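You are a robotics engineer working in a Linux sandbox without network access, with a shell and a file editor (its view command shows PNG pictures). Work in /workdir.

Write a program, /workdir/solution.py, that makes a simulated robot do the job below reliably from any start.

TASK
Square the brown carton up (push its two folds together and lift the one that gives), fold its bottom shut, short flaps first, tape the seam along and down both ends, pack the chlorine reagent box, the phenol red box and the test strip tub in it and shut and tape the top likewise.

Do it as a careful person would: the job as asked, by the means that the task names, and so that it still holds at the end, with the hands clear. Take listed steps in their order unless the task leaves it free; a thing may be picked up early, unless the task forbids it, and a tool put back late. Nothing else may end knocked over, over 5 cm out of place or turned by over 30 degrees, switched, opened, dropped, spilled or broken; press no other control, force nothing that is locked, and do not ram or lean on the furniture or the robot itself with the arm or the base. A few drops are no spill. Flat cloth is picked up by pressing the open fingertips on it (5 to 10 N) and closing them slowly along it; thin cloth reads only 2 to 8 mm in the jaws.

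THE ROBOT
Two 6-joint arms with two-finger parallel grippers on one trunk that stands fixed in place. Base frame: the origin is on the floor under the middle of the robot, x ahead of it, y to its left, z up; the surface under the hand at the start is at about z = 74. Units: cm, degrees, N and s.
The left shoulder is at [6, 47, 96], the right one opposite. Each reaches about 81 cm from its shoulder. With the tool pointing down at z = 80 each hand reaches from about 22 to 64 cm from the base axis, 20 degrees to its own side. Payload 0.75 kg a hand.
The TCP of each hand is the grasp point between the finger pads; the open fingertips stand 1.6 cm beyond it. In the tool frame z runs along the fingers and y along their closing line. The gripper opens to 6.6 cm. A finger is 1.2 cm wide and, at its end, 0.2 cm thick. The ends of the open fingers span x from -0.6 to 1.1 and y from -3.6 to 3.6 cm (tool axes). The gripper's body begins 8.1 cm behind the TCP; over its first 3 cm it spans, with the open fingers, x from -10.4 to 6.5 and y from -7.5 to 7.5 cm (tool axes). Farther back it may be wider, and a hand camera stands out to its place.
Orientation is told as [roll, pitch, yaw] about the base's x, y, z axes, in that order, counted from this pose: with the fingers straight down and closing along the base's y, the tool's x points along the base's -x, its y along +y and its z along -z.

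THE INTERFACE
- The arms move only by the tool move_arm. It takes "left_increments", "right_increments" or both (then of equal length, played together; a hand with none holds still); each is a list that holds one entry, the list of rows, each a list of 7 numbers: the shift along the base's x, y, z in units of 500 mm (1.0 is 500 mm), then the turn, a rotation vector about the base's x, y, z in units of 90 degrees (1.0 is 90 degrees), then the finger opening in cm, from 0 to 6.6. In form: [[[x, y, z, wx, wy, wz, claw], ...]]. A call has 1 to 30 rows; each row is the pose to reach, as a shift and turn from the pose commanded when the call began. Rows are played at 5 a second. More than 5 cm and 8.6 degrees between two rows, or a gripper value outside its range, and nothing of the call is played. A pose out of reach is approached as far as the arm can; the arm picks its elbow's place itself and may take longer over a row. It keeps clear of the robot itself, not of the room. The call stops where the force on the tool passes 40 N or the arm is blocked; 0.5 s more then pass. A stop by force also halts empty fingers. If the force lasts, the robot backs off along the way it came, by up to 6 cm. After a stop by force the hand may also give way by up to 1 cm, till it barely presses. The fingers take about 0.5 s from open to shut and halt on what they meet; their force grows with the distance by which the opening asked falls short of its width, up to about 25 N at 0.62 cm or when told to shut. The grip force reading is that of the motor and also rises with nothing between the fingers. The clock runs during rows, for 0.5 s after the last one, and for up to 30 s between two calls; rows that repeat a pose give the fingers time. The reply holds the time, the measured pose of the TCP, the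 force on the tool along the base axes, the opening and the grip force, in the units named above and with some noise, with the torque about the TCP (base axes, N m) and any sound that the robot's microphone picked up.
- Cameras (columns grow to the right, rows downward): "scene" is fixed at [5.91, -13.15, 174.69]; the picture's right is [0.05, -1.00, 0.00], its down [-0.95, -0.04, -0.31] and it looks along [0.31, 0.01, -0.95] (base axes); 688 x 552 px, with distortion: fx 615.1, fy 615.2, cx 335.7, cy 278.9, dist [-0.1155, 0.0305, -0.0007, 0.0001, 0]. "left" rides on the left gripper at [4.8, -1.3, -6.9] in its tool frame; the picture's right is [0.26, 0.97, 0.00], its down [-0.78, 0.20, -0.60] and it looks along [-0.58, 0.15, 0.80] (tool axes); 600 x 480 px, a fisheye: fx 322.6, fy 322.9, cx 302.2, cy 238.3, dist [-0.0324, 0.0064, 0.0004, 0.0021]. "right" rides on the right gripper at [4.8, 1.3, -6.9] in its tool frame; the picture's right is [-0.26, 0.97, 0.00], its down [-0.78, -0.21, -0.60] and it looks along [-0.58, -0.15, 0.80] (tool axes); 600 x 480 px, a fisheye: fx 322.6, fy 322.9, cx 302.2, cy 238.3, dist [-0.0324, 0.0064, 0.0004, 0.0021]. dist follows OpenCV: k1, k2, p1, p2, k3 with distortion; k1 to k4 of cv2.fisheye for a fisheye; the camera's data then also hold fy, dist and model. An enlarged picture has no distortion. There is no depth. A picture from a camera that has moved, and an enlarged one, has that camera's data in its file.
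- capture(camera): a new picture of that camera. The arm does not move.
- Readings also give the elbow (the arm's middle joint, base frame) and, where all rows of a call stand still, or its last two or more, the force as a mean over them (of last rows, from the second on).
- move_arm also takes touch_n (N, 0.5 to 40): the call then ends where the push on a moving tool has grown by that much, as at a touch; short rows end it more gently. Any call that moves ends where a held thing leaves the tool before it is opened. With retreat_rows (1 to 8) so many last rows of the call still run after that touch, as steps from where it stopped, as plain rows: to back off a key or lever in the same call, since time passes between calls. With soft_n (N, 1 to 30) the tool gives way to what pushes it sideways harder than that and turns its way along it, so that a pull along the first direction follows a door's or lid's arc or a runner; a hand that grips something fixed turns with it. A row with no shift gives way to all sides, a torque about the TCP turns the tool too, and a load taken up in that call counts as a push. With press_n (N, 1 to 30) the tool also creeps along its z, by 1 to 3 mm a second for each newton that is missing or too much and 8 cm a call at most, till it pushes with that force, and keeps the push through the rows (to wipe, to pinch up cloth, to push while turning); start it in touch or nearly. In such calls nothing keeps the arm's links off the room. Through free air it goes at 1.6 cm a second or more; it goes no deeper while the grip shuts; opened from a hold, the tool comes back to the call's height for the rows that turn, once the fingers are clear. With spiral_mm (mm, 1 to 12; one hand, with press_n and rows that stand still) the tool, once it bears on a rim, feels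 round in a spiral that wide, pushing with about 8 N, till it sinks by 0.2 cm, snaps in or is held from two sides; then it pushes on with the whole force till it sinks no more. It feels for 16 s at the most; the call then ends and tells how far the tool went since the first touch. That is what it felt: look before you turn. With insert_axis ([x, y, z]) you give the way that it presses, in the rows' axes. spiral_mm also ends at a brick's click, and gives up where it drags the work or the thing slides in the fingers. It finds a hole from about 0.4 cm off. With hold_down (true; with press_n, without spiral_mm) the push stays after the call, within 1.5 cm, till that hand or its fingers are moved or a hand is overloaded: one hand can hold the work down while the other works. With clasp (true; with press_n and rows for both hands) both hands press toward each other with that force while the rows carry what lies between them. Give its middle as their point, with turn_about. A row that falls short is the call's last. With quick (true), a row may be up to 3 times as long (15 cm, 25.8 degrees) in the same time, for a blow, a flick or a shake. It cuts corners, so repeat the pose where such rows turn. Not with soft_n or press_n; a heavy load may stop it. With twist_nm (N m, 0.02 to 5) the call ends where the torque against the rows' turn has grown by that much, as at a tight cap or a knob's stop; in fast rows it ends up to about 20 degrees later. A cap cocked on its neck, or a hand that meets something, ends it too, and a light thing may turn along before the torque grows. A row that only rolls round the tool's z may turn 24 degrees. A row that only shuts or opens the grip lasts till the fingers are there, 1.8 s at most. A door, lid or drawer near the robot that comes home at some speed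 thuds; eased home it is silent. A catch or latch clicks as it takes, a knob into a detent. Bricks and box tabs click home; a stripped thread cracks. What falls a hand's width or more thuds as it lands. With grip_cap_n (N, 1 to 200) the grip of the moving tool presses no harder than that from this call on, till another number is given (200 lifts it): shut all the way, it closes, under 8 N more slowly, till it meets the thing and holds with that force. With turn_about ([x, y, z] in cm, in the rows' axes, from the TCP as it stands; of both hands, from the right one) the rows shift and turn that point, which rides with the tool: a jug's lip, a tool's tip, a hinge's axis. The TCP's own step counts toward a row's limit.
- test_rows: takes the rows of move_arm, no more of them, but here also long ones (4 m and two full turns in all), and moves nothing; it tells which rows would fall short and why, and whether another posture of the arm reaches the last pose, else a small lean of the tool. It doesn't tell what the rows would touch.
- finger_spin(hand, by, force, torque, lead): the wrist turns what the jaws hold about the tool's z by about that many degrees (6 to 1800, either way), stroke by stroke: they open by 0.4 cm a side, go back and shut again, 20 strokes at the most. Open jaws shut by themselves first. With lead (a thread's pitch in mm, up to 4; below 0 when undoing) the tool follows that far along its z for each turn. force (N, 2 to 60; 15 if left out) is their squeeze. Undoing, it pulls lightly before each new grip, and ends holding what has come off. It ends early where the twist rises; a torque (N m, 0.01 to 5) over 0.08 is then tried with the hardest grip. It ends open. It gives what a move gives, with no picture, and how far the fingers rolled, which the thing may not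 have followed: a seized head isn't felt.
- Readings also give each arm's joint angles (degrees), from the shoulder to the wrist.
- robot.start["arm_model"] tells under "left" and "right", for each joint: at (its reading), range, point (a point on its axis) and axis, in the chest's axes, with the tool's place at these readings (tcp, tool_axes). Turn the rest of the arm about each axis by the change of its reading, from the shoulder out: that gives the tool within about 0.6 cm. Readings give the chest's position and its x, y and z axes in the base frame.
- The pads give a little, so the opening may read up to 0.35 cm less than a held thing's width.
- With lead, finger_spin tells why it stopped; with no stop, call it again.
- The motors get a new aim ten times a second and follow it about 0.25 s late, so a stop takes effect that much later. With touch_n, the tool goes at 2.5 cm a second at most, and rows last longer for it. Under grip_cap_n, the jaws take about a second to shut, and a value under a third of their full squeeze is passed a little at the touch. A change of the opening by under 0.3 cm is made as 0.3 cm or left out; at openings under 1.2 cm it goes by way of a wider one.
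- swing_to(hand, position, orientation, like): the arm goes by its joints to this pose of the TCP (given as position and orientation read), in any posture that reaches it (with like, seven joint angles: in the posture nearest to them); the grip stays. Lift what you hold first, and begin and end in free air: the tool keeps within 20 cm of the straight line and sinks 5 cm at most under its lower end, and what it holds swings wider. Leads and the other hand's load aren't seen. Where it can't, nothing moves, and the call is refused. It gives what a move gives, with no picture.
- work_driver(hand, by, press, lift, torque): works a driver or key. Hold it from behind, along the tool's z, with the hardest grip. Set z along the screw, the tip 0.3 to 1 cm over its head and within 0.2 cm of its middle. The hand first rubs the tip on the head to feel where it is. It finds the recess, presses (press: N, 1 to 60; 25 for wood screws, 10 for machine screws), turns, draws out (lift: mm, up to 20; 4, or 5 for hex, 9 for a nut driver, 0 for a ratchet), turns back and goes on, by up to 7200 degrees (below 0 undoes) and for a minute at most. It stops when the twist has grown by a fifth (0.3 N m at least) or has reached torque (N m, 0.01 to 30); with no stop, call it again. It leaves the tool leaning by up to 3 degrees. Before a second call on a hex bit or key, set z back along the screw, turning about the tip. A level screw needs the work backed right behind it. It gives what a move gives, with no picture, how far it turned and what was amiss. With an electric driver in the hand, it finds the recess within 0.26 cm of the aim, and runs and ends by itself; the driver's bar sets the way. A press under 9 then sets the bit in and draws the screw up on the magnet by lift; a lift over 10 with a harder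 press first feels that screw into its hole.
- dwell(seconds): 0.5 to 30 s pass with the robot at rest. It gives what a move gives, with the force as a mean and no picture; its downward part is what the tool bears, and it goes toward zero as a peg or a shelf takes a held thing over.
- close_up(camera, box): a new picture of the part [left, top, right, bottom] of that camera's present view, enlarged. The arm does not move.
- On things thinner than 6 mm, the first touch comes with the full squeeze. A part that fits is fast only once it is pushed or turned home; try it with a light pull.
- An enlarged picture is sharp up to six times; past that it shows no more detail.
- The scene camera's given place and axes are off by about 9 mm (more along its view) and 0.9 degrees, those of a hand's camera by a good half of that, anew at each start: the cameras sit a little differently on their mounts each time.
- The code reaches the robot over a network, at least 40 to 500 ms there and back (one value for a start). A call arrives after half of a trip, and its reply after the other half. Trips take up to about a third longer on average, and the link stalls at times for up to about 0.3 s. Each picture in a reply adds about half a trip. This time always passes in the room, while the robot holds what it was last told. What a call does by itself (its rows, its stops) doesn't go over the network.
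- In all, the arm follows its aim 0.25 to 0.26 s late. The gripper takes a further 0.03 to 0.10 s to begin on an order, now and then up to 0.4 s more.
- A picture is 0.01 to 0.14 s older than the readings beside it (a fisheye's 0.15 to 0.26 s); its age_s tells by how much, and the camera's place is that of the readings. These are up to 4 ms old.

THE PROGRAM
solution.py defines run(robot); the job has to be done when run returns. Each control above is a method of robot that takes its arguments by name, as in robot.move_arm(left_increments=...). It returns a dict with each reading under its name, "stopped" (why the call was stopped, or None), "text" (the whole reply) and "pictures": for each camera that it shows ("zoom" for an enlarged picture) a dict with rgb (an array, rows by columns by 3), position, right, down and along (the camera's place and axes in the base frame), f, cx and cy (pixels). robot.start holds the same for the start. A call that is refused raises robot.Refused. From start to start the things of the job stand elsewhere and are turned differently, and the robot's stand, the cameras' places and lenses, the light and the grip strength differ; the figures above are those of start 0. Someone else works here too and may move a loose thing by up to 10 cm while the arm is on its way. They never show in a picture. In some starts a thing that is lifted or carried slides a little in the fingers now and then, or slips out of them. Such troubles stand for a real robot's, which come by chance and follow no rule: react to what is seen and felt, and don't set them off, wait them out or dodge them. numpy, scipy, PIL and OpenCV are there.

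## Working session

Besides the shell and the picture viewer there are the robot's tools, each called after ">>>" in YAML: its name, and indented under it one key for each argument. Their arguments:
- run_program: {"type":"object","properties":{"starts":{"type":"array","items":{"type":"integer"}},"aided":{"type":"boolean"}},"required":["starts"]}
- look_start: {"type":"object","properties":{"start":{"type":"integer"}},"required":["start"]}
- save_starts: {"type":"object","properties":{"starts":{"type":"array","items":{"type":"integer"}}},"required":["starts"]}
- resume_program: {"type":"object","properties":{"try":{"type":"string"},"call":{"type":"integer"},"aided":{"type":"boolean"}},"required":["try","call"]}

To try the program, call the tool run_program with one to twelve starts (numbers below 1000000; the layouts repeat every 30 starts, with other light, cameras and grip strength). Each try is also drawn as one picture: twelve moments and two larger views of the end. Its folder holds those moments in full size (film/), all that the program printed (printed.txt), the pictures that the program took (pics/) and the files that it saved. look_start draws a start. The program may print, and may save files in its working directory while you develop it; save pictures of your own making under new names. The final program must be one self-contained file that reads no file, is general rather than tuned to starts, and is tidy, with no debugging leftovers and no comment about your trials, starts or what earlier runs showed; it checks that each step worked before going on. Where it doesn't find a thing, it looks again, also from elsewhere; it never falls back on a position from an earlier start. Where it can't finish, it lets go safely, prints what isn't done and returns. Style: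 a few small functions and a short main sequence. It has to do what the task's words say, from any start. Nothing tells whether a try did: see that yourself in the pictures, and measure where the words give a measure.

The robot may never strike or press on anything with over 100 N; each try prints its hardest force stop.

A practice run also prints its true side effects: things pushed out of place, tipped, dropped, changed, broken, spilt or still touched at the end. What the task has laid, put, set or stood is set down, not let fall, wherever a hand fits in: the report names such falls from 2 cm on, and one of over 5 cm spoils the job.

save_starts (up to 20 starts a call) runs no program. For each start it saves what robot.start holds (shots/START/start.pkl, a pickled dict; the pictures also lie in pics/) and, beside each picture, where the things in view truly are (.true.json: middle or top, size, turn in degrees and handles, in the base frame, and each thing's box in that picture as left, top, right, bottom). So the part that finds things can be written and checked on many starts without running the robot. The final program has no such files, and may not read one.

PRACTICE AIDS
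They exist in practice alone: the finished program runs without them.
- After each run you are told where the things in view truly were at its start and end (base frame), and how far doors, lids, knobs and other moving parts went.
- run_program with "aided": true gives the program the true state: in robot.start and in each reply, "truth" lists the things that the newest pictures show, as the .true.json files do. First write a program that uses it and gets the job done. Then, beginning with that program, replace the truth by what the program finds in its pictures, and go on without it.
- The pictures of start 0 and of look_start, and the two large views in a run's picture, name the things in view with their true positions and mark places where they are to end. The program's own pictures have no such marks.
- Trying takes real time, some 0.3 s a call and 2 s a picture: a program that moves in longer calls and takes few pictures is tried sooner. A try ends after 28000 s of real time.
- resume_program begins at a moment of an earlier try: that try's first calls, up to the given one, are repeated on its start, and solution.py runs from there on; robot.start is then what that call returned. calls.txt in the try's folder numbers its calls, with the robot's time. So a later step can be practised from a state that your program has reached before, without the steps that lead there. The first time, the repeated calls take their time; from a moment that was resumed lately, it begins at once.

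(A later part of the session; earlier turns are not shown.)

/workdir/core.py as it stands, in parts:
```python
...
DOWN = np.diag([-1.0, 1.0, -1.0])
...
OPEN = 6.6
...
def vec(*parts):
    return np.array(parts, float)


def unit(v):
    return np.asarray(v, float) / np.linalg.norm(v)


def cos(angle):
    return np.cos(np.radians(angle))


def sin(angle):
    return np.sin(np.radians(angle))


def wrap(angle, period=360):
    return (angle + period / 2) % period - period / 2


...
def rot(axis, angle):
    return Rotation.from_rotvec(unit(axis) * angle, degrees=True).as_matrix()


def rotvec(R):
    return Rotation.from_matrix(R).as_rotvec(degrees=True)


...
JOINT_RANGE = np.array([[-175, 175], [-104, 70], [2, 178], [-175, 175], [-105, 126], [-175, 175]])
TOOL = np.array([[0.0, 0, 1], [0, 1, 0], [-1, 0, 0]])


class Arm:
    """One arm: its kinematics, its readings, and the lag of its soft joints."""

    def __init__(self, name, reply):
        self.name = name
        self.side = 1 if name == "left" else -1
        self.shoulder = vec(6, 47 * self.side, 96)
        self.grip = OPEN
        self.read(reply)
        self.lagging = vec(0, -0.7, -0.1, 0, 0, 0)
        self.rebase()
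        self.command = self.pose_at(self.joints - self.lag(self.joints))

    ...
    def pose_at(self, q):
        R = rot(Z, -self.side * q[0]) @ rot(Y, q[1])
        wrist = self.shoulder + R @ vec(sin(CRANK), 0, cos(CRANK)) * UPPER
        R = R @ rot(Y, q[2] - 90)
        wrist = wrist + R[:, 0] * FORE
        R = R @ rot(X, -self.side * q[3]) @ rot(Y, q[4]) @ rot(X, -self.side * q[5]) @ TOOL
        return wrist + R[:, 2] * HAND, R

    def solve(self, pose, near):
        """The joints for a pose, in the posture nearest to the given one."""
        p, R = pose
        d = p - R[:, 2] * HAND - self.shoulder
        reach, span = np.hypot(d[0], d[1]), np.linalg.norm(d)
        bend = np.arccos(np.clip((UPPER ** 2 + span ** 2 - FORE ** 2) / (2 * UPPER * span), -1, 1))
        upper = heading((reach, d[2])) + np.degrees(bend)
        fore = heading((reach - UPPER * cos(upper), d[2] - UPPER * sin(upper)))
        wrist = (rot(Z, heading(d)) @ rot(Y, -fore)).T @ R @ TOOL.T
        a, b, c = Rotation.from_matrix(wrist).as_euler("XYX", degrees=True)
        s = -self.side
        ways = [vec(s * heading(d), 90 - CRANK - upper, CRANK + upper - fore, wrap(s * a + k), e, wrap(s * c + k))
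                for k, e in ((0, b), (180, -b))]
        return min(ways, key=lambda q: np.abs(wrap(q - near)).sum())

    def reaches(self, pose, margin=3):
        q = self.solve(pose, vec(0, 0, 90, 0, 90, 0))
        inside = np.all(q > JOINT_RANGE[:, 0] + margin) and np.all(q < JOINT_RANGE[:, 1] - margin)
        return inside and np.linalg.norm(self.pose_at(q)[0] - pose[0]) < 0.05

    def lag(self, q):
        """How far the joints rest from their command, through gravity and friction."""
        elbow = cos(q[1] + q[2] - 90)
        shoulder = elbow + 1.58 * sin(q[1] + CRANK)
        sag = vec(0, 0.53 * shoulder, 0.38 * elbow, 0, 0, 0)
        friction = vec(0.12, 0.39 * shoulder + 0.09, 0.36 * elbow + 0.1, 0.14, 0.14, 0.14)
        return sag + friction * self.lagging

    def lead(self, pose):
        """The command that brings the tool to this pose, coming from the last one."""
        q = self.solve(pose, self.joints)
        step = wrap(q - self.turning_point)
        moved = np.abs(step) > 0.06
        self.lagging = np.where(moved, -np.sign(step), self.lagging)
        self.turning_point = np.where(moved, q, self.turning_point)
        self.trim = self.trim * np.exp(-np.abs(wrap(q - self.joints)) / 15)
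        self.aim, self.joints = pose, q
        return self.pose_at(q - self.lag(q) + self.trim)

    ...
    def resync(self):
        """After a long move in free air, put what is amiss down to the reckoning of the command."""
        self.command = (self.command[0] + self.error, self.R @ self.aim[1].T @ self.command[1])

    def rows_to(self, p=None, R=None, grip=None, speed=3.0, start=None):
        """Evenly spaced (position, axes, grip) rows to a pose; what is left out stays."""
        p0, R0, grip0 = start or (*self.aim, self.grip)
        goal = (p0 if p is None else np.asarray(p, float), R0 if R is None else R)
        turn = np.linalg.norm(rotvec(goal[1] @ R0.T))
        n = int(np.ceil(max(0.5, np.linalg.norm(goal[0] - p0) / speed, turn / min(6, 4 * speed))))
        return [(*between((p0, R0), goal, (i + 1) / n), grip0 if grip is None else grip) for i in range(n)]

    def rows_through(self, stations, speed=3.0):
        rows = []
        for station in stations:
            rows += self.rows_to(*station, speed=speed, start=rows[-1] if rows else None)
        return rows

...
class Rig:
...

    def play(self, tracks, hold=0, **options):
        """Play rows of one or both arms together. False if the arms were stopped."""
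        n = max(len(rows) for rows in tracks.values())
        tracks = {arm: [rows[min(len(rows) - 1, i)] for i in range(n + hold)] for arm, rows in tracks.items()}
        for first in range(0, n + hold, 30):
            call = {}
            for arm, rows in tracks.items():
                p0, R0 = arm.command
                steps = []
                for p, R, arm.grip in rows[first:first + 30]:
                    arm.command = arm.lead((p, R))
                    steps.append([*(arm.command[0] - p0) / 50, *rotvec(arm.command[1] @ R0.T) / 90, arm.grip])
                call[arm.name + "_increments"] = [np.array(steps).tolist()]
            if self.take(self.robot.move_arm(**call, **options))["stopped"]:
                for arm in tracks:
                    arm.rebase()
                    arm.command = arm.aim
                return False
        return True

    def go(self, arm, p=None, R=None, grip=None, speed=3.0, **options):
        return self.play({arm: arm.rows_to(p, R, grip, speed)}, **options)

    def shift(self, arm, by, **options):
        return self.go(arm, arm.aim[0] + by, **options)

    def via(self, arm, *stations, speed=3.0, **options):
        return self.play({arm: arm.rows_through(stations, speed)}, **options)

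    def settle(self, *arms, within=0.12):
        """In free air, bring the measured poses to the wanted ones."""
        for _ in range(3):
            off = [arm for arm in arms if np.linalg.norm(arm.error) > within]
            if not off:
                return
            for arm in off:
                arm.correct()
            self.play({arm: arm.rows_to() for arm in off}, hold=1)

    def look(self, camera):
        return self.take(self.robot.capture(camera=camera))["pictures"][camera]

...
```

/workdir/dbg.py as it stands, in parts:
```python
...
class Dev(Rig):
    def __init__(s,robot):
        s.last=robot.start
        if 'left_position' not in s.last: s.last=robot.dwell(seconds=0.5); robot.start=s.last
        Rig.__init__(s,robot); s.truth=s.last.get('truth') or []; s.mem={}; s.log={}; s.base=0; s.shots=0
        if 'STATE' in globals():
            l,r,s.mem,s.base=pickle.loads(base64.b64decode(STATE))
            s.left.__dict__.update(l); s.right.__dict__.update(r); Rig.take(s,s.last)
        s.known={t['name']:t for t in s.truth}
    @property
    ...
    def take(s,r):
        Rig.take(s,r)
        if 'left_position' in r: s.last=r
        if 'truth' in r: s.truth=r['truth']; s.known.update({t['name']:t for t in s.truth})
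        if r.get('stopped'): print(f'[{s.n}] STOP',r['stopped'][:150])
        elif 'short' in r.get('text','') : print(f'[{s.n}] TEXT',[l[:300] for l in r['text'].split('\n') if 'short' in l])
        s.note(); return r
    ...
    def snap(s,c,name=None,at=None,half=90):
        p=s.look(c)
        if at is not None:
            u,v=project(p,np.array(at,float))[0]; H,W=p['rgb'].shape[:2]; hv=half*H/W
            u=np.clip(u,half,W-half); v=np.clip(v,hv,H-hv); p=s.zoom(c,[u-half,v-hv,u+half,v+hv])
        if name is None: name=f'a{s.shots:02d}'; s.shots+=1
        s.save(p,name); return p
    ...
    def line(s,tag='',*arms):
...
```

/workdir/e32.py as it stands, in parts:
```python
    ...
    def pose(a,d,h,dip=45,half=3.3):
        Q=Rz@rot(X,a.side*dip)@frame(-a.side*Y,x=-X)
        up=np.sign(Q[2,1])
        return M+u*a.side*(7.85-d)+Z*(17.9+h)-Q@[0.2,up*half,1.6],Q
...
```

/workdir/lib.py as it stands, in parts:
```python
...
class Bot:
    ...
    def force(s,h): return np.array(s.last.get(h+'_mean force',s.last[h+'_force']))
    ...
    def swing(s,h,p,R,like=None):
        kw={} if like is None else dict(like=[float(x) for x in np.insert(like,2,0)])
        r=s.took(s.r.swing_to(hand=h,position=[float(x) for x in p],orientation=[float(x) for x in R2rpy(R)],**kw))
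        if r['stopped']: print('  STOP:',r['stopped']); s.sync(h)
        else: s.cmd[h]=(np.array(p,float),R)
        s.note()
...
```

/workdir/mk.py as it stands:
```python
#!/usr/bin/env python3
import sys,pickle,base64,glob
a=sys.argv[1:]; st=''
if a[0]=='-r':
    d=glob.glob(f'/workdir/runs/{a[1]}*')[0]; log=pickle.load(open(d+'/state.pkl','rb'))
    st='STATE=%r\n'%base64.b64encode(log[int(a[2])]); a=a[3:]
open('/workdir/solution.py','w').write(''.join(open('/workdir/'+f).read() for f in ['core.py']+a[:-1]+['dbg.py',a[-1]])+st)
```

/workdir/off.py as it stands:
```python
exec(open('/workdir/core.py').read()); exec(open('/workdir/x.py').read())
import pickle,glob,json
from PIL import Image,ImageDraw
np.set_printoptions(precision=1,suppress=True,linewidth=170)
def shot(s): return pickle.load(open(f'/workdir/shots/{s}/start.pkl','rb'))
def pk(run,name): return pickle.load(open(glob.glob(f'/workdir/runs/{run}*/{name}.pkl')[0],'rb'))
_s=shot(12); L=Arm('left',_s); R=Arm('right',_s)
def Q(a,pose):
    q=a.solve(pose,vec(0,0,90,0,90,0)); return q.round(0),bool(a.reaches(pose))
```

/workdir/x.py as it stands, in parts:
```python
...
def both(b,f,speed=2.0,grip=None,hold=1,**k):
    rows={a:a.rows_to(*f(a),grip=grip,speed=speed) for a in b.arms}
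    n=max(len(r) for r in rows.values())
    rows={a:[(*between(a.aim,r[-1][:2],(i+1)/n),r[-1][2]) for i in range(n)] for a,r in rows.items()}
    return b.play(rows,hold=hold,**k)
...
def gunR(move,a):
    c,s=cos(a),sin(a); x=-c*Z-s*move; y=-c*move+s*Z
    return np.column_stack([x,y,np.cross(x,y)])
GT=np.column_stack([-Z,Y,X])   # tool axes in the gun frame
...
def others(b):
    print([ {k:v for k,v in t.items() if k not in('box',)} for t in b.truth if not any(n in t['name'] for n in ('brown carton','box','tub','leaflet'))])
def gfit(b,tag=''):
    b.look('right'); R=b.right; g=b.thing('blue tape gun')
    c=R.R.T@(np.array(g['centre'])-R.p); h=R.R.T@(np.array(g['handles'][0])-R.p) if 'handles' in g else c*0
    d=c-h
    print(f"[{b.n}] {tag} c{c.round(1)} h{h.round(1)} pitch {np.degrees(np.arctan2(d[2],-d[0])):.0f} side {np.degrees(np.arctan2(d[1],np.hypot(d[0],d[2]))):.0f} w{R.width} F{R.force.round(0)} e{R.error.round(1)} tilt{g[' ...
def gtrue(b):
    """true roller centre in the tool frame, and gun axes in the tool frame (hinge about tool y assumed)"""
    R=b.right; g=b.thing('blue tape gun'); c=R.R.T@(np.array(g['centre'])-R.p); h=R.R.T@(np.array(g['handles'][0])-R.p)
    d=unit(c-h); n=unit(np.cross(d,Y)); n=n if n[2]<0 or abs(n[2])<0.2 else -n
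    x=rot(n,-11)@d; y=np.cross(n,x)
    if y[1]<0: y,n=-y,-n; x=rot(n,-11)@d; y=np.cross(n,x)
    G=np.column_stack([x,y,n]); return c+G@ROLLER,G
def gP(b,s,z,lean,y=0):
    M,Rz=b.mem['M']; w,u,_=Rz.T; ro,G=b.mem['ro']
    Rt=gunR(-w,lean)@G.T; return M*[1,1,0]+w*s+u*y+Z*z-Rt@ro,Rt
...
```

>>> resume_program:
  try: "051_start12"
  call: 279
  aided: true

```text
start 12: the program crashed; ended at 452 s after 1 calls; force stops 0; side effects: test gun is still touched; picture: runs/052_start12/film.png
truly, at the start (base frame, cm): brown carton middle [36.0, -4.1, 74.2], turned -78.0 degrees; chlorine reagent box middle [42.6, 20.5, 75.7], turned -34.0 degrees; brown carton inside top [31.6, -5.0, 81.8], turned -78.0 degrees; phenol red box middle [31.6, 26.9, 75.5], turned 141.0 degrees; test strip tub middle [55.7, 16.3, 76.2], turned -112.0 degrees; brown carton left bottom flap middle [26.9, -2.5, 74.8], turned to 0.0 degrees (shut 90.0, open 0.0); brown carton left top flap middle [43.5, 1.1, 74.8], turned to 0.0 degrees (shut 90.0, open 0.0); brown carton front bottom flap middle [27.3, -6.0, 74.2], turned to 0.0 degrees (shut 90.0, open 0.0); brown carton left wall middle [35.2, -0.7, 74.8], turned to 2.0 degrees (shut 90.0, open 0.0); brown carton back bottom flap middle [30.5, -20.6, 75.1], turned to 0.0 degrees (shut 90.0, open 0.0); brown carton back wall middle [39.2, -18.7, 75.1], turned to 178.0 degrees (shut 90.0, open 0.0); brown carton front top flap middle [44.7, -2.2, 74.2], turned to 0.0 degrees (shut 90.0, open 0.0); brown carton back top flap middle [47.9, -16.8, 75.1], turned to 0.0 degrees (shut 90.0, open 0.0)
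truly, at the end (base frame, cm): brown carton middle [36.8, 6.8, 86.6], turned 180.0 degrees; chlorine reagent box middle [42.4, 31.6, 75.7], turned 0.0 degrees; brown carton inside top [36.8, -0.9, 91.1], turned 180.0 degrees; phenol red box middle [31.6, 26.9, 75.5], turned 141.0 degrees; test strip tub middle [56.2, 17.9, 76.2], turned -106.0 degrees; blue tape gun middle [43.5, -31.9, 113.4], turned -29.0 degrees; brown carton right bottom flap middle [29.2, -1.0, 91.4], turned to 88.6 degrees (shut 90.0, open 0.0); brown carton back bottom flap middle [36.2, -5.5, 94.0], turned to 53.3 degrees (shut 90.0, open 0.0); brown carton front bottom flap middle [36.8, 3.8, 94.0], turned to 52.5 degrees (shut 90.0, open 0.0); brown carton right wall middle [25.3, -0.8, 86.6], turned to 88.1 degrees (shut 90.0, open 0.0); brown carton left bottom flap middle [43.9, -0.8, 91.4], turned to 88.5 degrees (shut 90.0, open 0.0); brown carton back wall middle [36.2, -8.6, 86.6], turned to 91.9 degrees (shut 90.0, open 0.0); brown carton right top flap middle [25.3, -0.8, 78.2], turned to -0.0 degrees (shut 90.0, open 0.0); brown carton left top flap middle [47.7, -1.0, 78.2], turned to 0.1 degrees (shut 90.0, open 0.0)
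truly, parts that move: brown carton left bottom flap turns from 90 (shut) to 0 (open) degrees: 0 at the start, 0 to 90.2 on the way, 88.5 at the end; brown carton left top flap turns from 90 (shut) to 0 (open) degrees: 0 at the start, 0 to 0.1 on the way, 0.1 at the end; brown carton front bottom flap turns from 90 (shut) to 0 (open) degrees: 0 at the start, 0 to 89.2 on the way, 52.5 at the end; brown carton left wall turns from 90 (shut) to 0 (open) degrees: 2 at the start, 2 to 88.1 on the way, 88.1 at the end; brown carton back bottom flap turns from 90 (shut) to 0 (open) degrees: 0 at the start, 0 to 90.3 on the way, 53.3 at the end; brown carton back wall turns from 90 (shut) to 0 (open) degrees: 178 at the start, 91.9 to 178 on the way, 91.9 at the end; brown carton front top flap turns from 90 (shut) to 0 (open) degrees: 0 at the start, 0 to 1.2 on the way, 1.2 at the end; brown carton back top flap turns from 90 (shut) to 0 (open) degrees: 0 at the start, 0 to 0 on the way, 0 at the end
Traceback (most recent call last):
  File "solution.py", line 421, in run
    try: main(b,b.left,b.right)
         ~~~~^^^^^^^^^^^^^^^^^^
  File "solution.py", line 425, in main
    b.via(L,([34,18,104],rot(Z,100)@DOWN),([45,22,104],DOWN),([55,14,94],rot(Z,-115)@DOWN)); b.snap('left',at=[48,-1,88],half=130); others(b)
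    ~~~~~^^^^^^^^^^^^^^^^^^^^^^^^^^^^^^^^^^^^^^^^^^^^^^^^^^^^^^^^^^^^^^^^^^^^^^^^^^^^^^^^^^
  File "solution.py", line 220, in via
    return self.play({arm: arm.rows_through(stations, speed)}, **options)
           ~~~~~~~~~^^^^^^^^^^^^^^^^^^^^^^^^^^^^^^^^^^^^^^^^^^^^^^^^^^^^^
  File "solution.py", line 385, in play
    raise Exception(f'unreachable {arm.name} {p} {q}')
Exception: unreachable left [ 32.41  11.09 101.79] [  53.67   17.28   74.85    0.     87.87 -177.58]
```

```bash
cd /workdir; python3 - <<'EOF'
s=open('/workdir/core.py').read()
s=s.replace("""        return min(ways, key=lambda q: np.abs(wrap(q - near)).sum())
""","""        return min(ways, key=lambda q: np.abs(q - near).sum() + 50 * excess(q))
""")
s=s.replace("""class Arm:
""","""def excess(q, margin=3):
    \"\"\"By how much joint angles pass their range.\"\"\"
    return np.maximum(0, np.maximum(JOINT_RANGE[:, 0] + margin - q, q - JOINT_RANGE[:, 1] + margin)).sum()


class Arm:
""")
s=s.replace("""    def reaches(self, pose, margin=3):
        q = self.solve(pose, vec(0, 0, 90, 0, 90, 0))
        inside = np.all(q > JOINT_RANGE[:, 0] + margin) and np.all(q < JOINT_RANGE[:, 1] - margin)
        return inside and np.linalg.norm(self.pose_at(q)[0] - pose[0]) < 0.05
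""","""    def reaches(self, pose):
        q = self.solve(pose, self.joints)
        return not excess(q) and np.linalg.norm(self.pose_at(q)[0] - pose[0]) < 0.05
""")
s=s.replace("""    def rows_through(self""","""    def rows_round(self, p, R, grip=None, speed=3.0):
        \"\"\"Rows to a pose that turn the wrist's joints evenly, while the TCP goes straight.\"\"\"
        goal = self.solve((np.asarray(p, float), R), self.joints)
        n = int(np.ceil(max(1, np.linalg.norm(p - self.aim[0]) / speed, np.linalg.norm(goal - self.joints) / 5)))
        shares = np.arange(1, n + 1)[:, None] / n
        return [(self.aim[0] + (p - self.aim[0]) * share, self.pose_at(self.joints + (goal - self.joints) * share)[1],
                 self.grip if grip is None else grip) for share in shares]

    def rows_through(self""")
s=s.replace("""    def shift(self, arm""","""    def swing(self, arm, p, R, grip=None, speed=3.0, **options):
        return self.play({arm: arm.rows_round(p, R, grip, speed)}, **options)

    def shift(self, arm""")
open('/workdir/core.py','w').write(s)
EOF
cat > dry.py <<'EOF'
"""Runs solution.py against a mock that only follows the commands: catches reach and syntax errors."""
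import sys,pickle,glob,os,io,contextlib,numpy as np,runpy
g=runpy.run_path('/workdir/solution.py'); g=g['run'].__globals__
run,call=(sys.argv[1],int(sys.argv[2])) if len(sys.argv)>2 else (None,0)
st=pickle.load(open(f'/workdir/shots/{sys.argv[1] if len(sys.argv)==2 else 12}/start.pkl','rb')); known={}
import json
for t in json.load(open(glob.glob(f'/workdir/shots/{sys.argv[1] if len(sys.argv)==2 else 12}/pics/*scene*.true.json')[0]))['things']: known[t['name']]=t
known.setdefault('blue tape gun',{'name':'blue tape gun','centre':[40.7,-52,76.9],'yaw':-1,'tilt':0,'handles':[[31.5,-53.7,76.9]]})
if run:
    log=pickle.load(open(glob.glob(f'/workdir/runs/{run}*')[0]+'/state.pkl','rb')); known.update(pickle.loads(log[call])[2].get('known',{}))
class Mock:
    Refused=Exception; _n=1
    def __init__(s): s.start=dict(st,truth=list(known.values()))
    def __getattr__(s,n):
        def f(**k):
            s._n+=1
            for v in (k.get('left_increments'),k.get('right_increments')):
                if v:
                    a=np.vstack([np.zeros(7),v[0]]); r=g['Rotation'].from_rotvec(a[:,3:6]*90,degrees=True)
                    assert np.linalg.norm(np.diff(a[:,:3],axis=0),axis=1).max()*50<5 and np.degrees((r[1:]*r[:-1].inv()).magnitude()).max()<8.6,'row too long'
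            return dict(s.start,stopped=None,text='',pictures=dict(st['pictures'],zoom=st['pictures']['scene']))
        return f
rd=g['Arm'].read
def read(s,r):
    if not hasattr(s,'aim'): return rd(s,r)
    s.p,s.R=s.aim; s.q=s.joints
g['Arm'].read=read; g['Dev'].save=lambda *a:None; g['Dev'].dump=lambda s:None
if run:
    init=g['Dev'].__init__
with contextlib.redirect_stdout(io.StringIO()): g['run'](Mock())
print('dry ok')
EOF
python3 - <<'EOF'
s=open('/workdir/dbg.py').read()
s=s.replace("""        s.known={t['name']:t for t in s.truth}""","""        s.known=s.mem.setdefault('known',{}); s.known.update({t['name']:t for t in s.truth})""")
s=s.replace("if 'truth' in r: s.truth=r['truth']; s.known.update","if 'truth' in r: s.truth=r['truth']; s.mem.setdefault('known',{}).update")
open('/workdir/dbg.py','w').write(s)
s=open('/workdir/mk.py').read()
s+="""import subprocess
print(subprocess.run(['python3','/workdir/dry.py']+(sys.argv[2:4] if st else []),capture_output=True,text=True).stderr[-500:] or 'dry ok')
"""
open('/workdir/mk.py','w').write(s)
EOF
cat > e35.py <<'EOF'
def main(b,L,R):
    b.shift(L,Z*4); b.swing(L,vec(45,22,104),rot(Z,-115)@DOWN); b.go(L,[55,14,94]); b.snap('left',at=[48,-1,88],half=130); others(b)
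EOF
tail -1 runs/052_start12/calls.txt; ./mk.py -r 052 280 x.py e35.py
```

```text
280 452.2 s move_arm
t',at=[48,-1,88],half=130); others(b)
                                                                ~~~~^^^^^^^^^^^^^^
  File "/workdir/solution.py", line 226, in go
    return self.play({arm: arm.rows_to(p, R, grip, speed)}, **options)
           ~~~~~~~~~^^^^^^^^^^^^^^^^^^^^^^^^^^^^^^^^^^^^^^^^^^^^^^^^^^
  File "/workdir/solution.py", line 400, in play
    raise Exception(f'unreachable {arm.name} {p} {q}')
Exception: unreachable left [55. 14. 94.] [ 33.96  61.84  11.24   0.   106.92 -81.04]
```

```bash
cd /workdir; sed -i 's/b.go(L,\[55,14,94\])/b.go(L,[53,17,92])/' e35.py; ./mk.py -r 052 280 x.py e35.py
```

```text
dry ok
```

>>> resume_program:
  try: "052_start12"
  call: 280
  aided: true

```text
start 12: the program ran to its end; ended at 460 s after 5 calls; force stops 0; side effects: test gun is still touched; picture: runs/053_start12/film.png
truly, at the start (base frame, cm): brown carton middle [36.0, -4.1, 74.2], turned -78.0 degrees; chlorine reagent box middle [42.6, 20.5, 75.7], turned -34.0 degrees; brown carton inside top [31.6, -5.0, 81.8], turned -78.0 degrees; phenol red box middle [31.6, 26.9, 75.5], turned 141.0 degrees; test strip tub middle [55.7, 16.3, 76.2], turned -112.0 degrees; brown carton left bottom flap middle [26.9, -2.5, 74.8], turned to 0.0 degrees (shut 90.0, open 0.0); brown carton left top flap middle [43.5, 1.1, 74.8], turned to 0.0 degrees (shut 90.0, open 0.0); brown carton front bottom flap middle [27.3, -6.0, 74.2], turned to 0.0 degrees (shut 90.0, open 0.0); brown carton left wall middle [35.2, -0.7, 74.8], turned to 2.0 degrees (shut 90.0, open 0.0); brown carton back bottom flap middle [30.5, -20.6, 75.1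], turned to 0.0 degrees (shut 90.0, open 0.0); brown carton back wall middle [39.2, -18.7, 75.1], turned to 178.0 degrees (shut 90.0, open 0.0); brown carton front top flap middle [44.7, -2.2, 74.2], turned to 0.0 degrees (shut 90.0, open 0.0); brown carton back top flap middle [47.9, -16.8, 75.1], turned to 0.0 degrees (shut 90.0, open 0.0)
truly, at the end (base frame, cm): brown carton middle [36.8, 6.8, 86.6], turned 180.0 degrees; chlorine reagent box middle [42.4, 31.6, 75.7], turned 0.0 degrees; brown carton inside top [36.8, -0.9, 91.1], turned 180.0 degrees; phenol red box middle [31.6, 26.9, 75.5], turned 141.0 degrees; test strip tub middle [56.2, 17.9, 76.2], turned -106.0 degrees; blue tape gun middle [43.6, -31.9, 113.5], turned -29.0 degrees; brown carton left wall middle [47.7, -1.0, 86.6], turned to 88.1 degrees (shut 90.0, open 0.0); brown carton left bottom flap middle [43.9, -0.8, 91.4], turned to 88.5 degrees (shut 90.0, open 0.0); brown carton front bottom flap middle [36.8, 3.8, 94.0], turned to 52.5 degrees (shut 90.0, open 0.0); brown carton left top flap middle [47.7, -1.0, 78.2], turned to 0.1 degrees (shut 90.0, open 0.0); brown carton front top flap middle [36.8, 6.7, 77.8], turned to 1.2 degrees (shut 90.0, open 0.0); brown carton back bottom flap middle [36.2, -5.5, 94.0], turned to 53.3 degrees (shut 90.0, open 0.0); brown carton right bottom flap middle [29.2, -1.0, 91.4], turned to 88.6 degrees (shut 90.0, open 0.0); brown carton back wall middle [36.2, -8.6, 86.6], turned to 91.9 degrees (shut 90.0, open 0.0); brown carton right wall middle [25.3, -0.8, 86.6], turned to 88.1 degrees (shut 90.0, open 0.0); brown carton back top flap middle [36.2, -8.5, 77.8], turned to 1.0 degrees (shut 90.0, open 0.0)
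truly, parts that move: brown carton left bottom flap turns from 90 (shut) to 0 (open) degrees: 0 at the start, 0 to 88.5 on the way, 88.5 at the end; brown carton left top flap turns from 90 (shut) to 0 (open) degrees: 0 at the start, 0 to 0.1 on the way, 0.1 at the end; brown carton front bottom flap turns from 90 (shut) to 0 (open) degrees: 0 at the start, 0 to 52.5 on the way, 52.5 at the end; brown carton left wall turns from 90 (shut) to 0 (open) degrees: 2 at the start, 2 to 88.1 on the way, 88.1 at the end; brown carton back bottom flap turns from 90 (shut) to 0 (open) degrees: 0 at the start, 0 to 53.3 on the way, 53.3 at the end; brown carton back wall turns from 90 (shut) to 0 (open) degrees: 178 at the start, 91.9 to 178 on the way, 91.9 at the end; brown carton front top flap turns from 90 (shut) to 0 (open) degrees: 0 at the start, 0 to 1.2 on the way, 1.2 at the end; brown carton back top flap turns from 90 (shut) to 0 (open) degrees: 0 at the start, 0 to 1 on the way, 1 at the end
[{'name': 'blue tape gun', 'centre': [43.6, -31.9, 113.5], 'size': [30.7, 12.5, 5.8], 'yaw': -29.0, 'tilt': 83, 'foot_top_z': [97.0, 130.0], 'handles': [[40.1, -31.1, 122.3]]}]
```

View /workdir/runs/053_start12/a00.png

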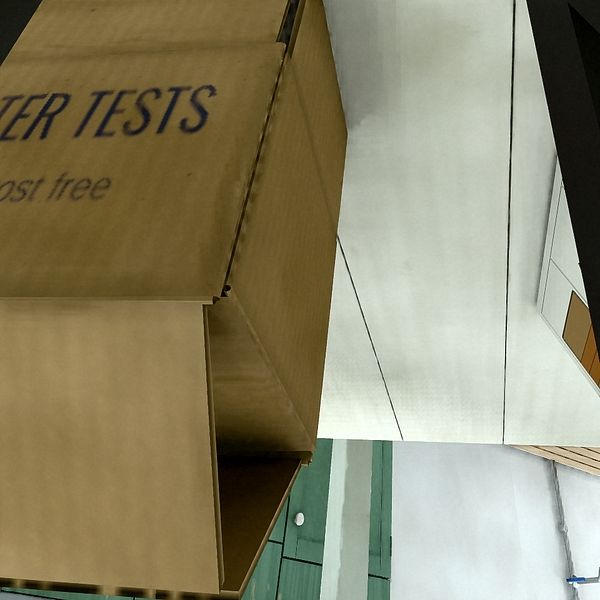

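```bash
cd /workdir; cat > e36.py <<'EOF'
def main(b,L,R):
    P={L:vec(48,36,75.6),R:vec(50,-36,75.6)}
    P[L]=vec(53,30,75.6)
    both(b,lambda a:(P[a]+Z*20,DOWN),speed=3); both(b,lambda a:(P[a]+Z*1,DOWN),speed=3)
    for dz in (0.5,1,1.5,2,2.5): both(b,lambda a:(P[a]-Z*dz,DOWN),hold=2)
    for d,ax,an in [((1.2,0,0),X,0),((-1.2,0,0),X,0),((0,1.2,0),X,0),((0,-1.2,0),X,0),((0,0,0),X,5),((0,0,0),X,-5),((0,0,0),Y,5),((0,0,0),Y,-5),((0,0,0),Z,4),((0,0,0),Z,-4),((0,0,0),Z,0)]:
        both(b,lambda a:(P[a]-Z*2.5+d,rot(ax,an)@DOWN),hold=3)
    both(b,lambda a:(P[a]+Z*10,DOWN),hold=2)
    for k,(p,Q) in enumerate([((40,20,95),rot(X,-40)@DOWN),((30,10,100),rot(X,-80)@DOWN),((45,30,105),rot(Y,-50)@DOWN),((30,40,90),rot(Z,-60)@DOWN),((35,15,88),rot(Z,50)@DOWN)]):
        m=np.diag([1,-1,1.])
        both(b,lambda a:(vec(*p),Q) if a is L else (m@p,m@Q@m),speed=3,hold=3)
EOF
./mk.py x.py e36.py
```

```text
dry ok
```

>>> run_program:
  starts: [12]
  aided: true

```text
start 12: the program ran to its end; ended at 50 s after 24 calls; force stops 12, the hardest at 57 N; side effects: none; picture: runs/054_start12/film.png
truly, at the start (base frame, cm): brown carton middle [36.0, -4.1, 74.2], turned -78.0 degrees; chlorine reagent box middle [42.6, 20.5, 75.7], turned -34.0 degrees; brown carton inside top [31.6, -5.0, 81.8], turned -78.0 degrees; phenol red box middle [31.6, 26.9, 75.5], turned 141.0 degrees; test strip tub middle [55.7, 16.3, 76.2], turned -112.0 degrees; brown carton left bottom flap middle [26.9, -2.5, 74.8], turned to 0.0 degrees (shut 90.0, open 0.0); brown carton left top flap middle [43.5, 1.1, 74.8], turned to 0.0 degrees (shut 90.0, open 0.0); brown carton front bottom flap middle [27.3, -6.0, 74.2], turned to 0.0 degrees (shut 90.0, open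 0.0); brown carton left wall middle [35.2, -0.7, 74.8], turned to 2.0 degrees (shut 90.0, open 0.0); brown carton back bottom flap middle [30.5, -20.6, 75.1], turned to 0.0 degrees (shut 90.0, open 0.0); brown carton back wall middle [39.2, -18.7, 75.1], turned to 178.0 degrees (shut 90.0, open 0.0); brown carton front top flap middle [44.7, -2.2, 74.2], turned to 0.0 degrees (shut 90.0, open 0.0); brown carton back top flap middle [47.9, -16.8, 75.1], turned to 0.0 degrees (shut 90.0, open 0.0)
truly, at the end (base frame, cm): brown carton middle [36.0, -4.1, 74.2], turned -78.0 degrees; chlorine reagent box middle [42.6, 20.5, 75.7], turned -34.0 degrees; brown carton inside top [31.6, -5.0, 81.8], turned -78.0 degrees; phenol red box middle [31.6, 26.9, 75.5], turned 141.0 degrees; test strip tub middle [55.7, 16.3, 76.2], turned -112.0 degrees; brown carton back wall middle [39.2, -18.7, 75.1], turned to 178.0 degrees (shut 90.0, open 0.0); brown carton back bottom flap middle [30.5, -20.6, 75.1], turned to 0.0 degrees (shut 90.0, open 0.0); brown carton back top flap middle [47.9, -16.8, 75.1], turned to 0.0 degrees (shut 90.0, open 0.0); brown carton front bottom flap middle [27.3, -6.0, 74.2], turned to 0.0 degrees (shut 90.0, open 0.0); brown carton left wall middle [35.2, -0.7, 74.8], turned to 2.0 degrees (shut 90.0, open 0.0); brown carton left bottom flap middle [26.9, -2.5, 74.8], turned to 0.0 degrees (shut 90.0, open 0.0); brown carton front top flap middle [44.7, -2.2, 74.2], turned to 0.0 degrees (shut 90.0, open 0.0); brown carton left top flap middle [43.5, 1.1, 74.8], turned to 0.0 degrees (shut 90.0, open 0.0); leaflet middle [71.4, -14.1, 87.3], turned -91.0 degrees; blue tape gun middle [39.7, -50.7, 76.9], turned 2.0 degrees
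truly, parts that move: brown carton left bottom flap turns from 90 (shut) to 0 (open) degrees: 0 at the start, 0 to 0 on the way, 0 at the end; brown carton left top flap turns from 90 (shut) to 0 (open) degrees: 0 at the start, 0 to 0 on the way, 0 at the end; brown carton front bottom flap turns from 90 (shut) to 0 (open) degrees: 0 at the start, 0 to 0 on the way, 0 at the end; brown carton left wall turns from 90 (shut) to 0 (open) degrees: 2 at the start, 2 to 2 on the way, 2 at the end; brown carton back bottom flap turns from 90 (shut) to 0 (open) degrees: 0 at the start, 0 to 0 on the way, 0 at the end; brown carton back wall turns from 90 (shut) to 0 (open) degrees: 178 at the start, 178 to 178 on the way, 178 at the end; brown carton front top flap turns from 90 (shut) to 0 (open) degrees: 0 at the start, 0 to 0 on the way, 0 at the end; brown carton back top flap turns from 90 (shut) to 0 (open) degrees: 0 at the start, 0 to 0 on the way, 0 at the end
[6] STOP stopped in row 3 (right hand): the force on the tool passed its limit at 40 N (the readings are from after the stop); the commanded pose is now the me
[7] STOP stopped in row 4 (right hand): the force on the tool passed its limit at 50 N (the readings are from after the stop); the commanded pose is now the me
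[8] STOP stopped in row 3 (right hand): the force on the tool passed its limit at 57 N (the readings are from after the stop); the commanded pose is now the me
[9] STOP stopped in row 4 (right hand): the force on the tool passed its limit at 49 N (the readings are from after the stop); the commanded pose is now the me
[10] STOP stopped in row 3 (right hand): the force on the tool passed its limit at 54 N (the readings are from after the stop); the commanded pose is now the me
[11] STOP stopped in row 4 (right hand): the force on the tool passed its limit at 53 N (the readings are from after the stop); the commanded pose is now the me
[12] STOP stopped in row 4 (right hand): the force on the tool passed its limit at 47 N (the readings are from after the stop); the commanded pose is now the me
[13] STOP stopped in row 4 (right hand): the force on the tool passed its limit at 40 N (the readings are from after the stop); the commanded pose is now the me
[14] STOP stopped in row 5 (right hand): the force on the tool passed its limit at 40 N (the readings are from after the stop); the commanded pose is now the me
[16] STOP stopped in row 3 (right hand): the force on the tool passed its limit at 40 N (the readings are from after the stop); the commanded pose is now the me
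[17] STOP stopped in row 4 (right hand): the force on the tool passed its limit at 40 N (the readings are from after the stop); the commanded pose is now the me
[18] STOP stopped in row 4 (right hand): the force on the tool passed its limit at 40 N (the readings are from after the stop); the commanded pose is now the me
```

```bash
cd /workdir; cat > an7.py <<'EOF'
exec(open('off.py').read())
np.set_printoptions(precision=2,suppress=True,linewidth=170)
def jac(a,q):
    p,Rm=a.pose_at(q); J=[]
    for i in range(6):
        d=np.zeros(6); d[i]=0.01; p2,R2=a.pose_at(q+d); J.append(np.r_[(p2-p)/100/np.radians(0.01),rotvec(R2@Rm.T)/0.01])
    return np.array(J).T
for run in ('054','053'):
  log=pickle.load(open(glob.glob(f'runs/{run}*/state.pkl')[0],'rb'))
  for n in sorted(log):
    if run=='054' and not (n<=5 or n>=19): continue
    l,r,mem,_=pickle.loads(log[n])
    for a,d in ((L,l),(R,r)):
        if run=='054' and n>=19: continue
        if 'torque' not in d: continue
        q=a.solve((d['p'],d['R']),d['q']); qc=a.solve(d['command'],q)
        tau=jac(a,q).T@np.r_[d['force'],d['torque']]
        print(n,a.name[0],'dq',q-qc,'tau',tau,'F',d['force'].round(0))
EOF
python3 an7.py
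```

```text
1 l dq [ 0.05 -0.25  1.33 -0.02 -0.45  0.26] tau [ 0.21  1.07  3.42 -0.03  2.25 -0.01] F [-12.   4.  -2.]
1 r dq [-0.18 -0.22  0.96 -0.07  0.26  0.12] tau [ 0.01  0.72  2.71 -0.04  1.89  0.02] F [-8. -2. -1.]
2 l dq [ 0.01 -0.24  0.63  0.09 -0.19  0.1 ] tau [-0.14 -1.59 -0.98 -0.08 -0.01  0.  ] F [ 1. -0.  3.]
2 r dq [-0.16 -0.47  0.63  0.35 -0.12 -0.67] tau [ 0.04 -1.46 -0.97 -0.01  0.02  0.  ] F [1. 0. 3.]
3 l dq [-0.01 -0.73  0.71  0.13 -0.   -0.25] tau [ 0.28 -3.43 -1.29  0.16  0.38 -0.07] F [-1. -0.  8.]
3 r dq [-0.18 -0.92  0.65  0.39  0.42 -1.52] tau [-0.01 -4.05 -0.51  0.06  1.17 -0.25] F [-4. -2. 12.]
4 l dq [-0.04 -1.26  0.73  0.21  0.39 -0.73] tau [-0.21 -6.46 -0.98  0.06  1.66 -0.15] F [-7.  3. 16.]
4 r dq [-0.22 -1.56  0.76  0.47  0.73 -1.92] tau [ 0.03 -8.35 -2.09  0.18  1.53 -0.34] F [-6. -2. 22.]
5 l dq [-0.05 -1.7   1.39  0.21  0.94 -0.74] tau [ 0.15 -7.64  2.14 -0.1   4.29 -0.12] F [-20.   7.  24.]
5 r dq [-0.19 -2.06  1.21  0.37  1.62 -2.62] tau [-0.23 -8.41  3.14  0.1   4.69 -0.46] F [-23.  -7.  29.]
281 l dq [ 0.25  2.64 -3.31 -0.36  2.08  0.47] tau [-0.45  1.73  3.06 -0.21  2.97  0.04] F [-6. 14. -5.]
281 r dq [-0.11  0.49  0.86 -0.89  0.2   1.2 ] tau [ 0.95  1.54  2.89 -1.35  0.85  0.15] F [-6.  1. -8.]
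282 l dq [ 0.3   2.43 -0.79 -0.15  1.3   0.28] tau [-0.2   0.63 -0.33 -0.05 -0.63 -0.01] F [ 3. -1. -1.]
282 r dq [-0.11  0.5   0.75 -0.97  0.31  1.19] tau [ 0.88  1.3   2.47 -1.11  0.73  0.17] F [-5.  1. -7.]
283 l dq [ 0.26  1.03 -0.3  -0.2   0.91  0.67] tau [ 0.2   2.06  4.06  0.12  3.2  -0.01] F [-14.   9.  -3.]
283 r dq [-0.13  0.52  0.72 -0.95  0.32  1.15] tau [ 0.98  1.26  2.18 -0.88  0.57  0.16] F [-4.  2. -6.]
284 l dq [ 0.26  1.03 -0.3  -0.2   0.91  0.67] tau [ 0.2   2.06  4.06  0.12  3.2  -0.01] F [-14.   9.  -3.]
284 r dq [-0.13  0.52  0.72 -0.95  0.32  1.15] tau [ 0.98  1.26  2.18 -0.88  0.57  0.16] F [-4.  2. -6.]
285 l dq [ 0.26  1.03 -0.3  -0.2   0.91  0.67] tau [ 0.2   2.06  4.06  0.12  3.2  -0.01] F [-14.   9.  -3.]
285 r dq [-0.13  0.52  0.72 -0.95  0.32  1.15] tau [ 0.98  1.26  2.18 -0.88  0.57  0.16] F [-4.  2. -6.]
```

```bash
cd /workdir; python3 - <<'EOF'
s=open('/workdir/core.py').read()
s=s.replace("""TOOL = np.array""","""STIFFNESS = np.array([90.0, 300, 235, 70, 180, 13])  # N m a radian
TOOL = np.array""")
s=s.replace("""        self.grip = OPEN
        self.read""","""        self.grip = OPEN
        self.push, self.tip = np.zeros(3), vec(0, 0, 1.6)  # the force to exert, and where on the tool
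        self.load, self.load_at = 0.0, np.zeros(3)  # the weight carried, and where on the tool
        self.read""")
s=s.replace("""    def lead(self, pose):
        \"\"\"The command that brings the tool to this pose, coming from the last one.\"\"\"""","""    def give(self, q, force, at):
        \"\"\"How far the command must lead the joints for this point of the tool to exert a force.\"\"\"
        points = [p + R @ at for p, R in map(self.pose_at, q + np.vstack([np.zeros(6), np.eye(6) * 0.1]))]
        torque = (np.array(points[1:]) - points[0]) @ force / 100 / np.radians(0.1)
        return np.degrees(torque / STIFFNESS)

    def lead(self, pose):
        \"\"\"The command that brings the tool to this pose, coming from the last one.\"\"\"""")
s=s.replace("""        return self.pose_at(q - self.lag(q) + self.trim)""","""        strain = sum(self.give(q, force, at) for force, at in ((self.push, self.tip), (Z * self.load, self.load_at))
                     if force.any())
        return self.pose_at(q - self.lag(q) + self.trim + strain)""")
s=s.replace("""    def play(self, tracks, hold=0, **options):
        \"\"\"Play rows of one or both arms together. False if the arms were stopped.\"\"\"
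        n = max(len(rows) for rows in tracks.values())
""","""    def play(self, tracks, hold=0, push=None, **options):
        \"\"\"Play rows of one or both arms together, while their pushes change evenly. False if stopped.\"\"\"
        n = max(len(rows) for rows in tracks.values())
        pushes = {arm: np.linspace(arm.push, (push or {}).get(arm, arm.push), n + 1)[1:] for arm in tracks}
""")
s=s.replace("""                for p, R, arm.grip in rows[first:first + 30]:
""","""                for i, (p, R, arm.grip) in enumerate(rows[first:first + 30], first):
                    arm.push = pushes[arm][min(i, n - 1)]
""")
s=s.replace("""    def go(self, arm, p=None, R=None, grip=None, speed=3.0, **options):
        return self.play({arm: arm.rows_to(p, R, grip, speed)}, **options)""","""    def go(self, arm, p=None, R=None, grip=None, speed=3.0, push=None, **options):
        push = None if push is None else {arm: push}
        return self.play({arm: arm.rows_to(p, R, grip, speed)}, push=push, **options)""")
s=s.replace("""    def settle(self""","""    def bear(self, arm, force, most=5.0):
        \"\"\"Advance the tool's tip along a force till it exerts it. False if it met nothing.\"\"\"
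        way, start = unit(force), arm.aim[0]
        while (arm.aim[0] - start) @ way < most:
            self.go(arm, push=force, hold=2)
            ahead = (arm.p + arm.R @ arm.tip - arm.aim[0] - arm.aim[1] @ arm.tip) @ way
            arm.aim = (arm.aim[0] + way * ahead, arm.aim[1])
            if ahead < 0.1:
                return True
        return False

    def settle(self""")
open('/workdir/core.py','w').write(s)
EOF
cat >> x.py <<'EOF'
def takegun2(b,gx=-8.5):
    R=b.right
    b.swing(R,vec(42,-55,100),DOWN,OPEN); R.resync(); b.look('right')
    g=b.known['blue tape gun']; Rg=rot(Z,g['yaw']); G=np.array(g['centre']); P=G+Rg@[gx,-1.7,-0.7]
    b.via(R,(P+Z*12,Rg@DOWN),(P+Z*4,)); b.settle(R); b.go(R,P,speed=1,hold=1); b.settle(R)
    b.go(R,grip=0,hold=3,grip_cap_n=200); r=15-gx
    b.via(R,*[(P+Rg@[r*(1-cos(a)),0,r*sin(a)+1],) for a in (15,30,45)],speed=1.5)
    R.load=4.4; b.shift(R,Z*14,hold=2); b.mem['home']=P,Rg
def retrue(b,tag=''):
    b.look('right'); ro,G=gtrue(b); b.mem['ro']=ro,G; b.right.tip=ro; R=b.right
    print(f"[{b.n}] {tag} tip{ro.round(1)} pitch {np.degrees(np.arcsin(G[2,0])):.0f} inplane {np.degrees(np.arcsin(G[1,0])):.0f} true roller {(R.p+R.R@ro).round(1)} tilt {b.known['blue tape gun']['tilt']}")
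EOF
cat > e37.py <<'EOF'
def main(b,L,R):
    b.swing(L,vec(30,20,108),DOWN)
    takegun2(b); gfit(b,'hang')
    b.swing(R,vec(48,-32,112),gunR(-X,0)@rot(Y,90)@GT,speed=2,hold=2); gfit(b,'level')
    for f in (12,8,6): b.go(R,hold=5,grip_cap_n=f); gfit(b,f'cap{f}')
    b.go(R,hold=5,grip_cap_n=200); retrue(b); R.load_at=b.mem['ro'][0]*0.35
    M,Rz=vec(36.55,-1.3,74),rot(Z,0.5); w,u,_=Rz.T; b.mem['M']=M,Rz
    Q=Rz@rot(Z,180)@DOWN
    b.swing(L,M-w*8+u*8+Z*27,rot(Z,90)@DOWN); b.go(L,M-w*8+Z*25,Q,OPEN); b.settle(L)
    b.go(L,M-w*8+Z*20,speed=1,hold=1,push=-Z*12); b.line('',L)
    b.bear(L,-Z*18); b.line('bear',L)
    b.go(R,*gP(b,14.5,90,10,-14),speed=2); b.go(R,*gP(b,14.5,87,10),hold=1); b.settle(R); retrue(b); b.snap('right')
EOF
./mk.py -r 047 201 x.py e37.py
```

```text
PEN); b.settle(L)
                                              ~~~~^^^^^^^^^^^^^^^^^^^^^
  File "/workdir/solution.py", line 240, in go
    return self.play({arm: arm.rows_to(p, R, grip, speed)}, push=push, **options)
           ~~~~~~~~~^^^^^^^^^^^^^^^^^^^^^^^^^^^^^^^^^^^^^^^^^^^^^^^^^^^^^^^^^^^^^
  File "/workdir/solution.py", line 436, in play
    raise Exception(f'unreachable {arm.name} {p} {q}')
Exception: unreachable left [ 28.5    4.63 100.5 ] [ 62.03  24.76  65.76   0.    89.48 174.66]
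```

```bash
cd /workdir; sed -i 's/b.swing(L,M-w\*8+u\*8+Z\*27,rot(Z,90)@DOWN)/b.swing(L,M-w*8+u*8+Z*27,Q)/' e37.py; ./mk.py -r 047 201 x.py e37.py
```

```text
,hold=1); b.settle(R); retrue(b); b.snap('right')
    ~~~~^^^^^^^^^^^^^^^^^^^^^^^^^^^^^^^^^
  File "/workdir/solution.py", line 240, in go
    return self.play({arm: arm.rows_to(p, R, grip, speed)}, push=push, **options)
           ~~~~~~~~~^^^^^^^^^^^^^^^^^^^^^^^^^^^^^^^^^^^^^^^^^^^^^^^^^^^^^^^^^^^^^
  File "/workdir/solution.py", line 436, in play
    raise Exception(f'unreachable {arm.name} {p} {q}')
Exception: unreachable right [42.54  0.17 97.06] [ 36.97  66.63  11.24  54.86 105.89 140.97]
```

>>> resume_program:
  try: "047_start12"
  call: 201
  aided: true

```text
start 12: the program ran to its end; ended at 407 s after 37 calls; force stops 0; side effects: test carton back bottom is still touched; test carton front bottom is still touched; test gun is still touched; picture: runs/055_start12/film.png
truly, at the start (base frame, cm): brown carton middle [36.0, -4.1, 74.2], turned -78.0 degrees; chlorine reagent box middle [42.6, 20.5, 75.7], turned -34.0 degrees; brown carton inside top [31.6, -5.0, 81.8], turned -78.0 degrees; phenol red box middle [31.6, 26.9, 75.5], turned 141.0 degrees; test strip tub middle [55.7, 16.3, 76.2], turned -112.0 degrees; brown carton left bottom flap middle [26.9, -2.5, 74.8], turned to 0.0 degrees (shut 90.0, open 0.0); brown carton left top flap middle [43.5, 1.1, 74.8], turned to 0.0 degrees (shut 90.0, open 0.0); brown carton front bottom flap middle [27.3, -6.0, 74.2], turned to 0.0 degrees (shut 90.0, open 0.0); brown carton left wall middle [35.2, -0.7, 74.8], turned to 2.0 degrees (shut 90.0, open 0.0); brown carton back bottom flap middle [30.5, -20.6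, 75.1], turned to 0.0 degrees (shut 90.0, open 0.0); brown carton back wall middle [39.2, -18.7, 75.1], turned to 178.0 degrees (shut 90.0, open 0.0); brown carton front top flap middle [44.7, -2.2, 74.2], turned to 0.0 degrees (shut 90.0, open 0.0); brown carton back top flap middle [47.9, -16.8, 75.1], turned to 0.0 degrees (shut 90.0, open 0.0)
truly, at the end (base frame, cm): brown carton middle [36.7, 6.5, 86.6], turned -180.0 degrees; chlorine reagent box middle [42.4, 31.6, 75.7], turned 0.0 degrees; brown carton inside top [36.8, -1.1, 91.1], turned -180.0 degrees; phenol red box middle [31.6, 26.9, 75.5], turned 141.0 degrees; test strip tub middle [56.2, 17.9, 76.2], turned -106.0 degrees; brown carton right bottom flap middle [29.2, -1.3, 91.3], turned to 90.0 degrees (shut 90.0, open 0.0); brown carton right wall middle [25.4, -1.2, 86.6], turned to 88.1 degrees (shut 90.0, open 0.0); brown carton front bottom flap middle [36.8, 2.7, 92.1], turned to 84.4 degrees (shut 90.0, open 0.0); brown carton back bottom flap middle [36.4, -5.0, 91.7], turned to 90.3 degrees (shut 90.0, open 0.0); blue tape gun middle [52.5, -1.1, 101.5], turned 2.0 degrees; brown carton back wall middle [36.4, -8.8, 86.6], turned to 91.9 degrees (shut 90.0, open 0.0); brown carton left bottom flap middle [43.9, -1.0, 91.3], turned to 90.0 degrees (shut 90.0, open 0.0); brown carton right top flap middle [25.4, -1.2, 78.1], turned to -0.0 degrees (shut 90.0, open 0.0); brown carton front top flap middle [36.7, 6.5, 77.8], turned to 1.2 degrees (shut 90.0, open 0.0); brown carton left wall middle [47.7, -1.1, 86.6], turned to 88.1 degrees (shut 90.0, open 0.0); brown carton left top flap middle [47.7, -1.1, 78.2], turned to 0.1 degrees (shut 90.0, open 0.0)
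truly, parts that move: brown carton left bottom flap turns from 90 (shut) to 0 (open) degrees: 0 at the start, 0 to 90 on the way, 90 at the end; brown carton left top flap turns from 90 (shut) to 0 (open) degrees: 0 at the start, 0 to 0.1 on the way, 0.1 at the end; brown carton front bottom flap turns from 90 (shut) to 0 (open) degrees: 0 at the start, 0 to 84.4 on the way, 84.4 at the end; brown carton left wall turns from 90 (shut) to 0 (open) degrees: 2 at the start, 2 to 88.1 on the way, 88.1 at the end; brown carton back bottom flap turns from 90 (shut) to 0 (open) degrees: 0 at the start, 0 to 90.3 on the way, 90.3 at the end; brown carton back wall turns from 90 (shut) to 0 (open) degrees: 178 at the start, 91.9 to 178 on the way, 91.9 at the end; brown carton front top flap turns from 90 (shut) to 0 (open) degrees: 0 at the start, 0 to 1.7 on the way, 1.2 at the end; brown carton back top flap turns from 90 (shut) to 0 (open) degrees: 0 at the start, 0 to 2.1 on the way, 1.1 at the end
[214] hang c[-2.5  1.6  9.2] h[-1.3  0.1 -0.2] pitch 83 side 9 w2.17 F[ 3. -1. -8.] e[0.1 0.1 0. ] tilt82
[216] level c[-8.7  1.4  5.1] h[-0.9 -0.4 -0.1] pitch 33 side 11 w2.17 F[ 0. -1. -1.] e[-0.1  0.  -0.2] tilt122
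[218] cap12 c[-9.4  1.7  0.8] h[-0.2 -0.4  0.1] pitch 5 side 13 w2.19 F[-0. -1. -1.] e[-0.1  0.  -0.1] tilt94
[220] cap8 c[-9.5  1.6  0.9] h[-0.2 -0.4  0.1] pitch 5 side 12 w2.19 F[-5.  1. -3.] e[ 0.   0.1 -0.2] tilt94
[222] cap6 c[-9.4  1.7  0.9] h[-0.3 -0.4  0.1] pitch 5 side 13 w2.19 F[-6.  1. -3.] e[ 0.   0.  -0.2] tilt95
[224]  tip[-23.6  -2.2   2.2] pitch 5 inplane 1 true roller [ 45.3 -29.9  88.2] tilt 95
[229] L[28.6 -1.3 93.8] e[0.04 0.08 -0.17] F[2 -5 16] C[36.7, 6.6, 86.6] y-180 t90 W=88 bb=88 bt=1 fb=81 ft=1 lb=90 rb=90
[231] bear L[28.6 -1.3 93.7] e[0.04 0.05 -0 ] F[-0 0 22] C[36.7, 6.6, 86.6] y-180 t90 W=88 bb=90 bt=1 fb=84 ft=1 lb=90 rb=90
[237]  tip[-23.4  -2.    2.4] pitch 6 inplane 2 true roller [51.1 -1.  86.9] tilt 90
```

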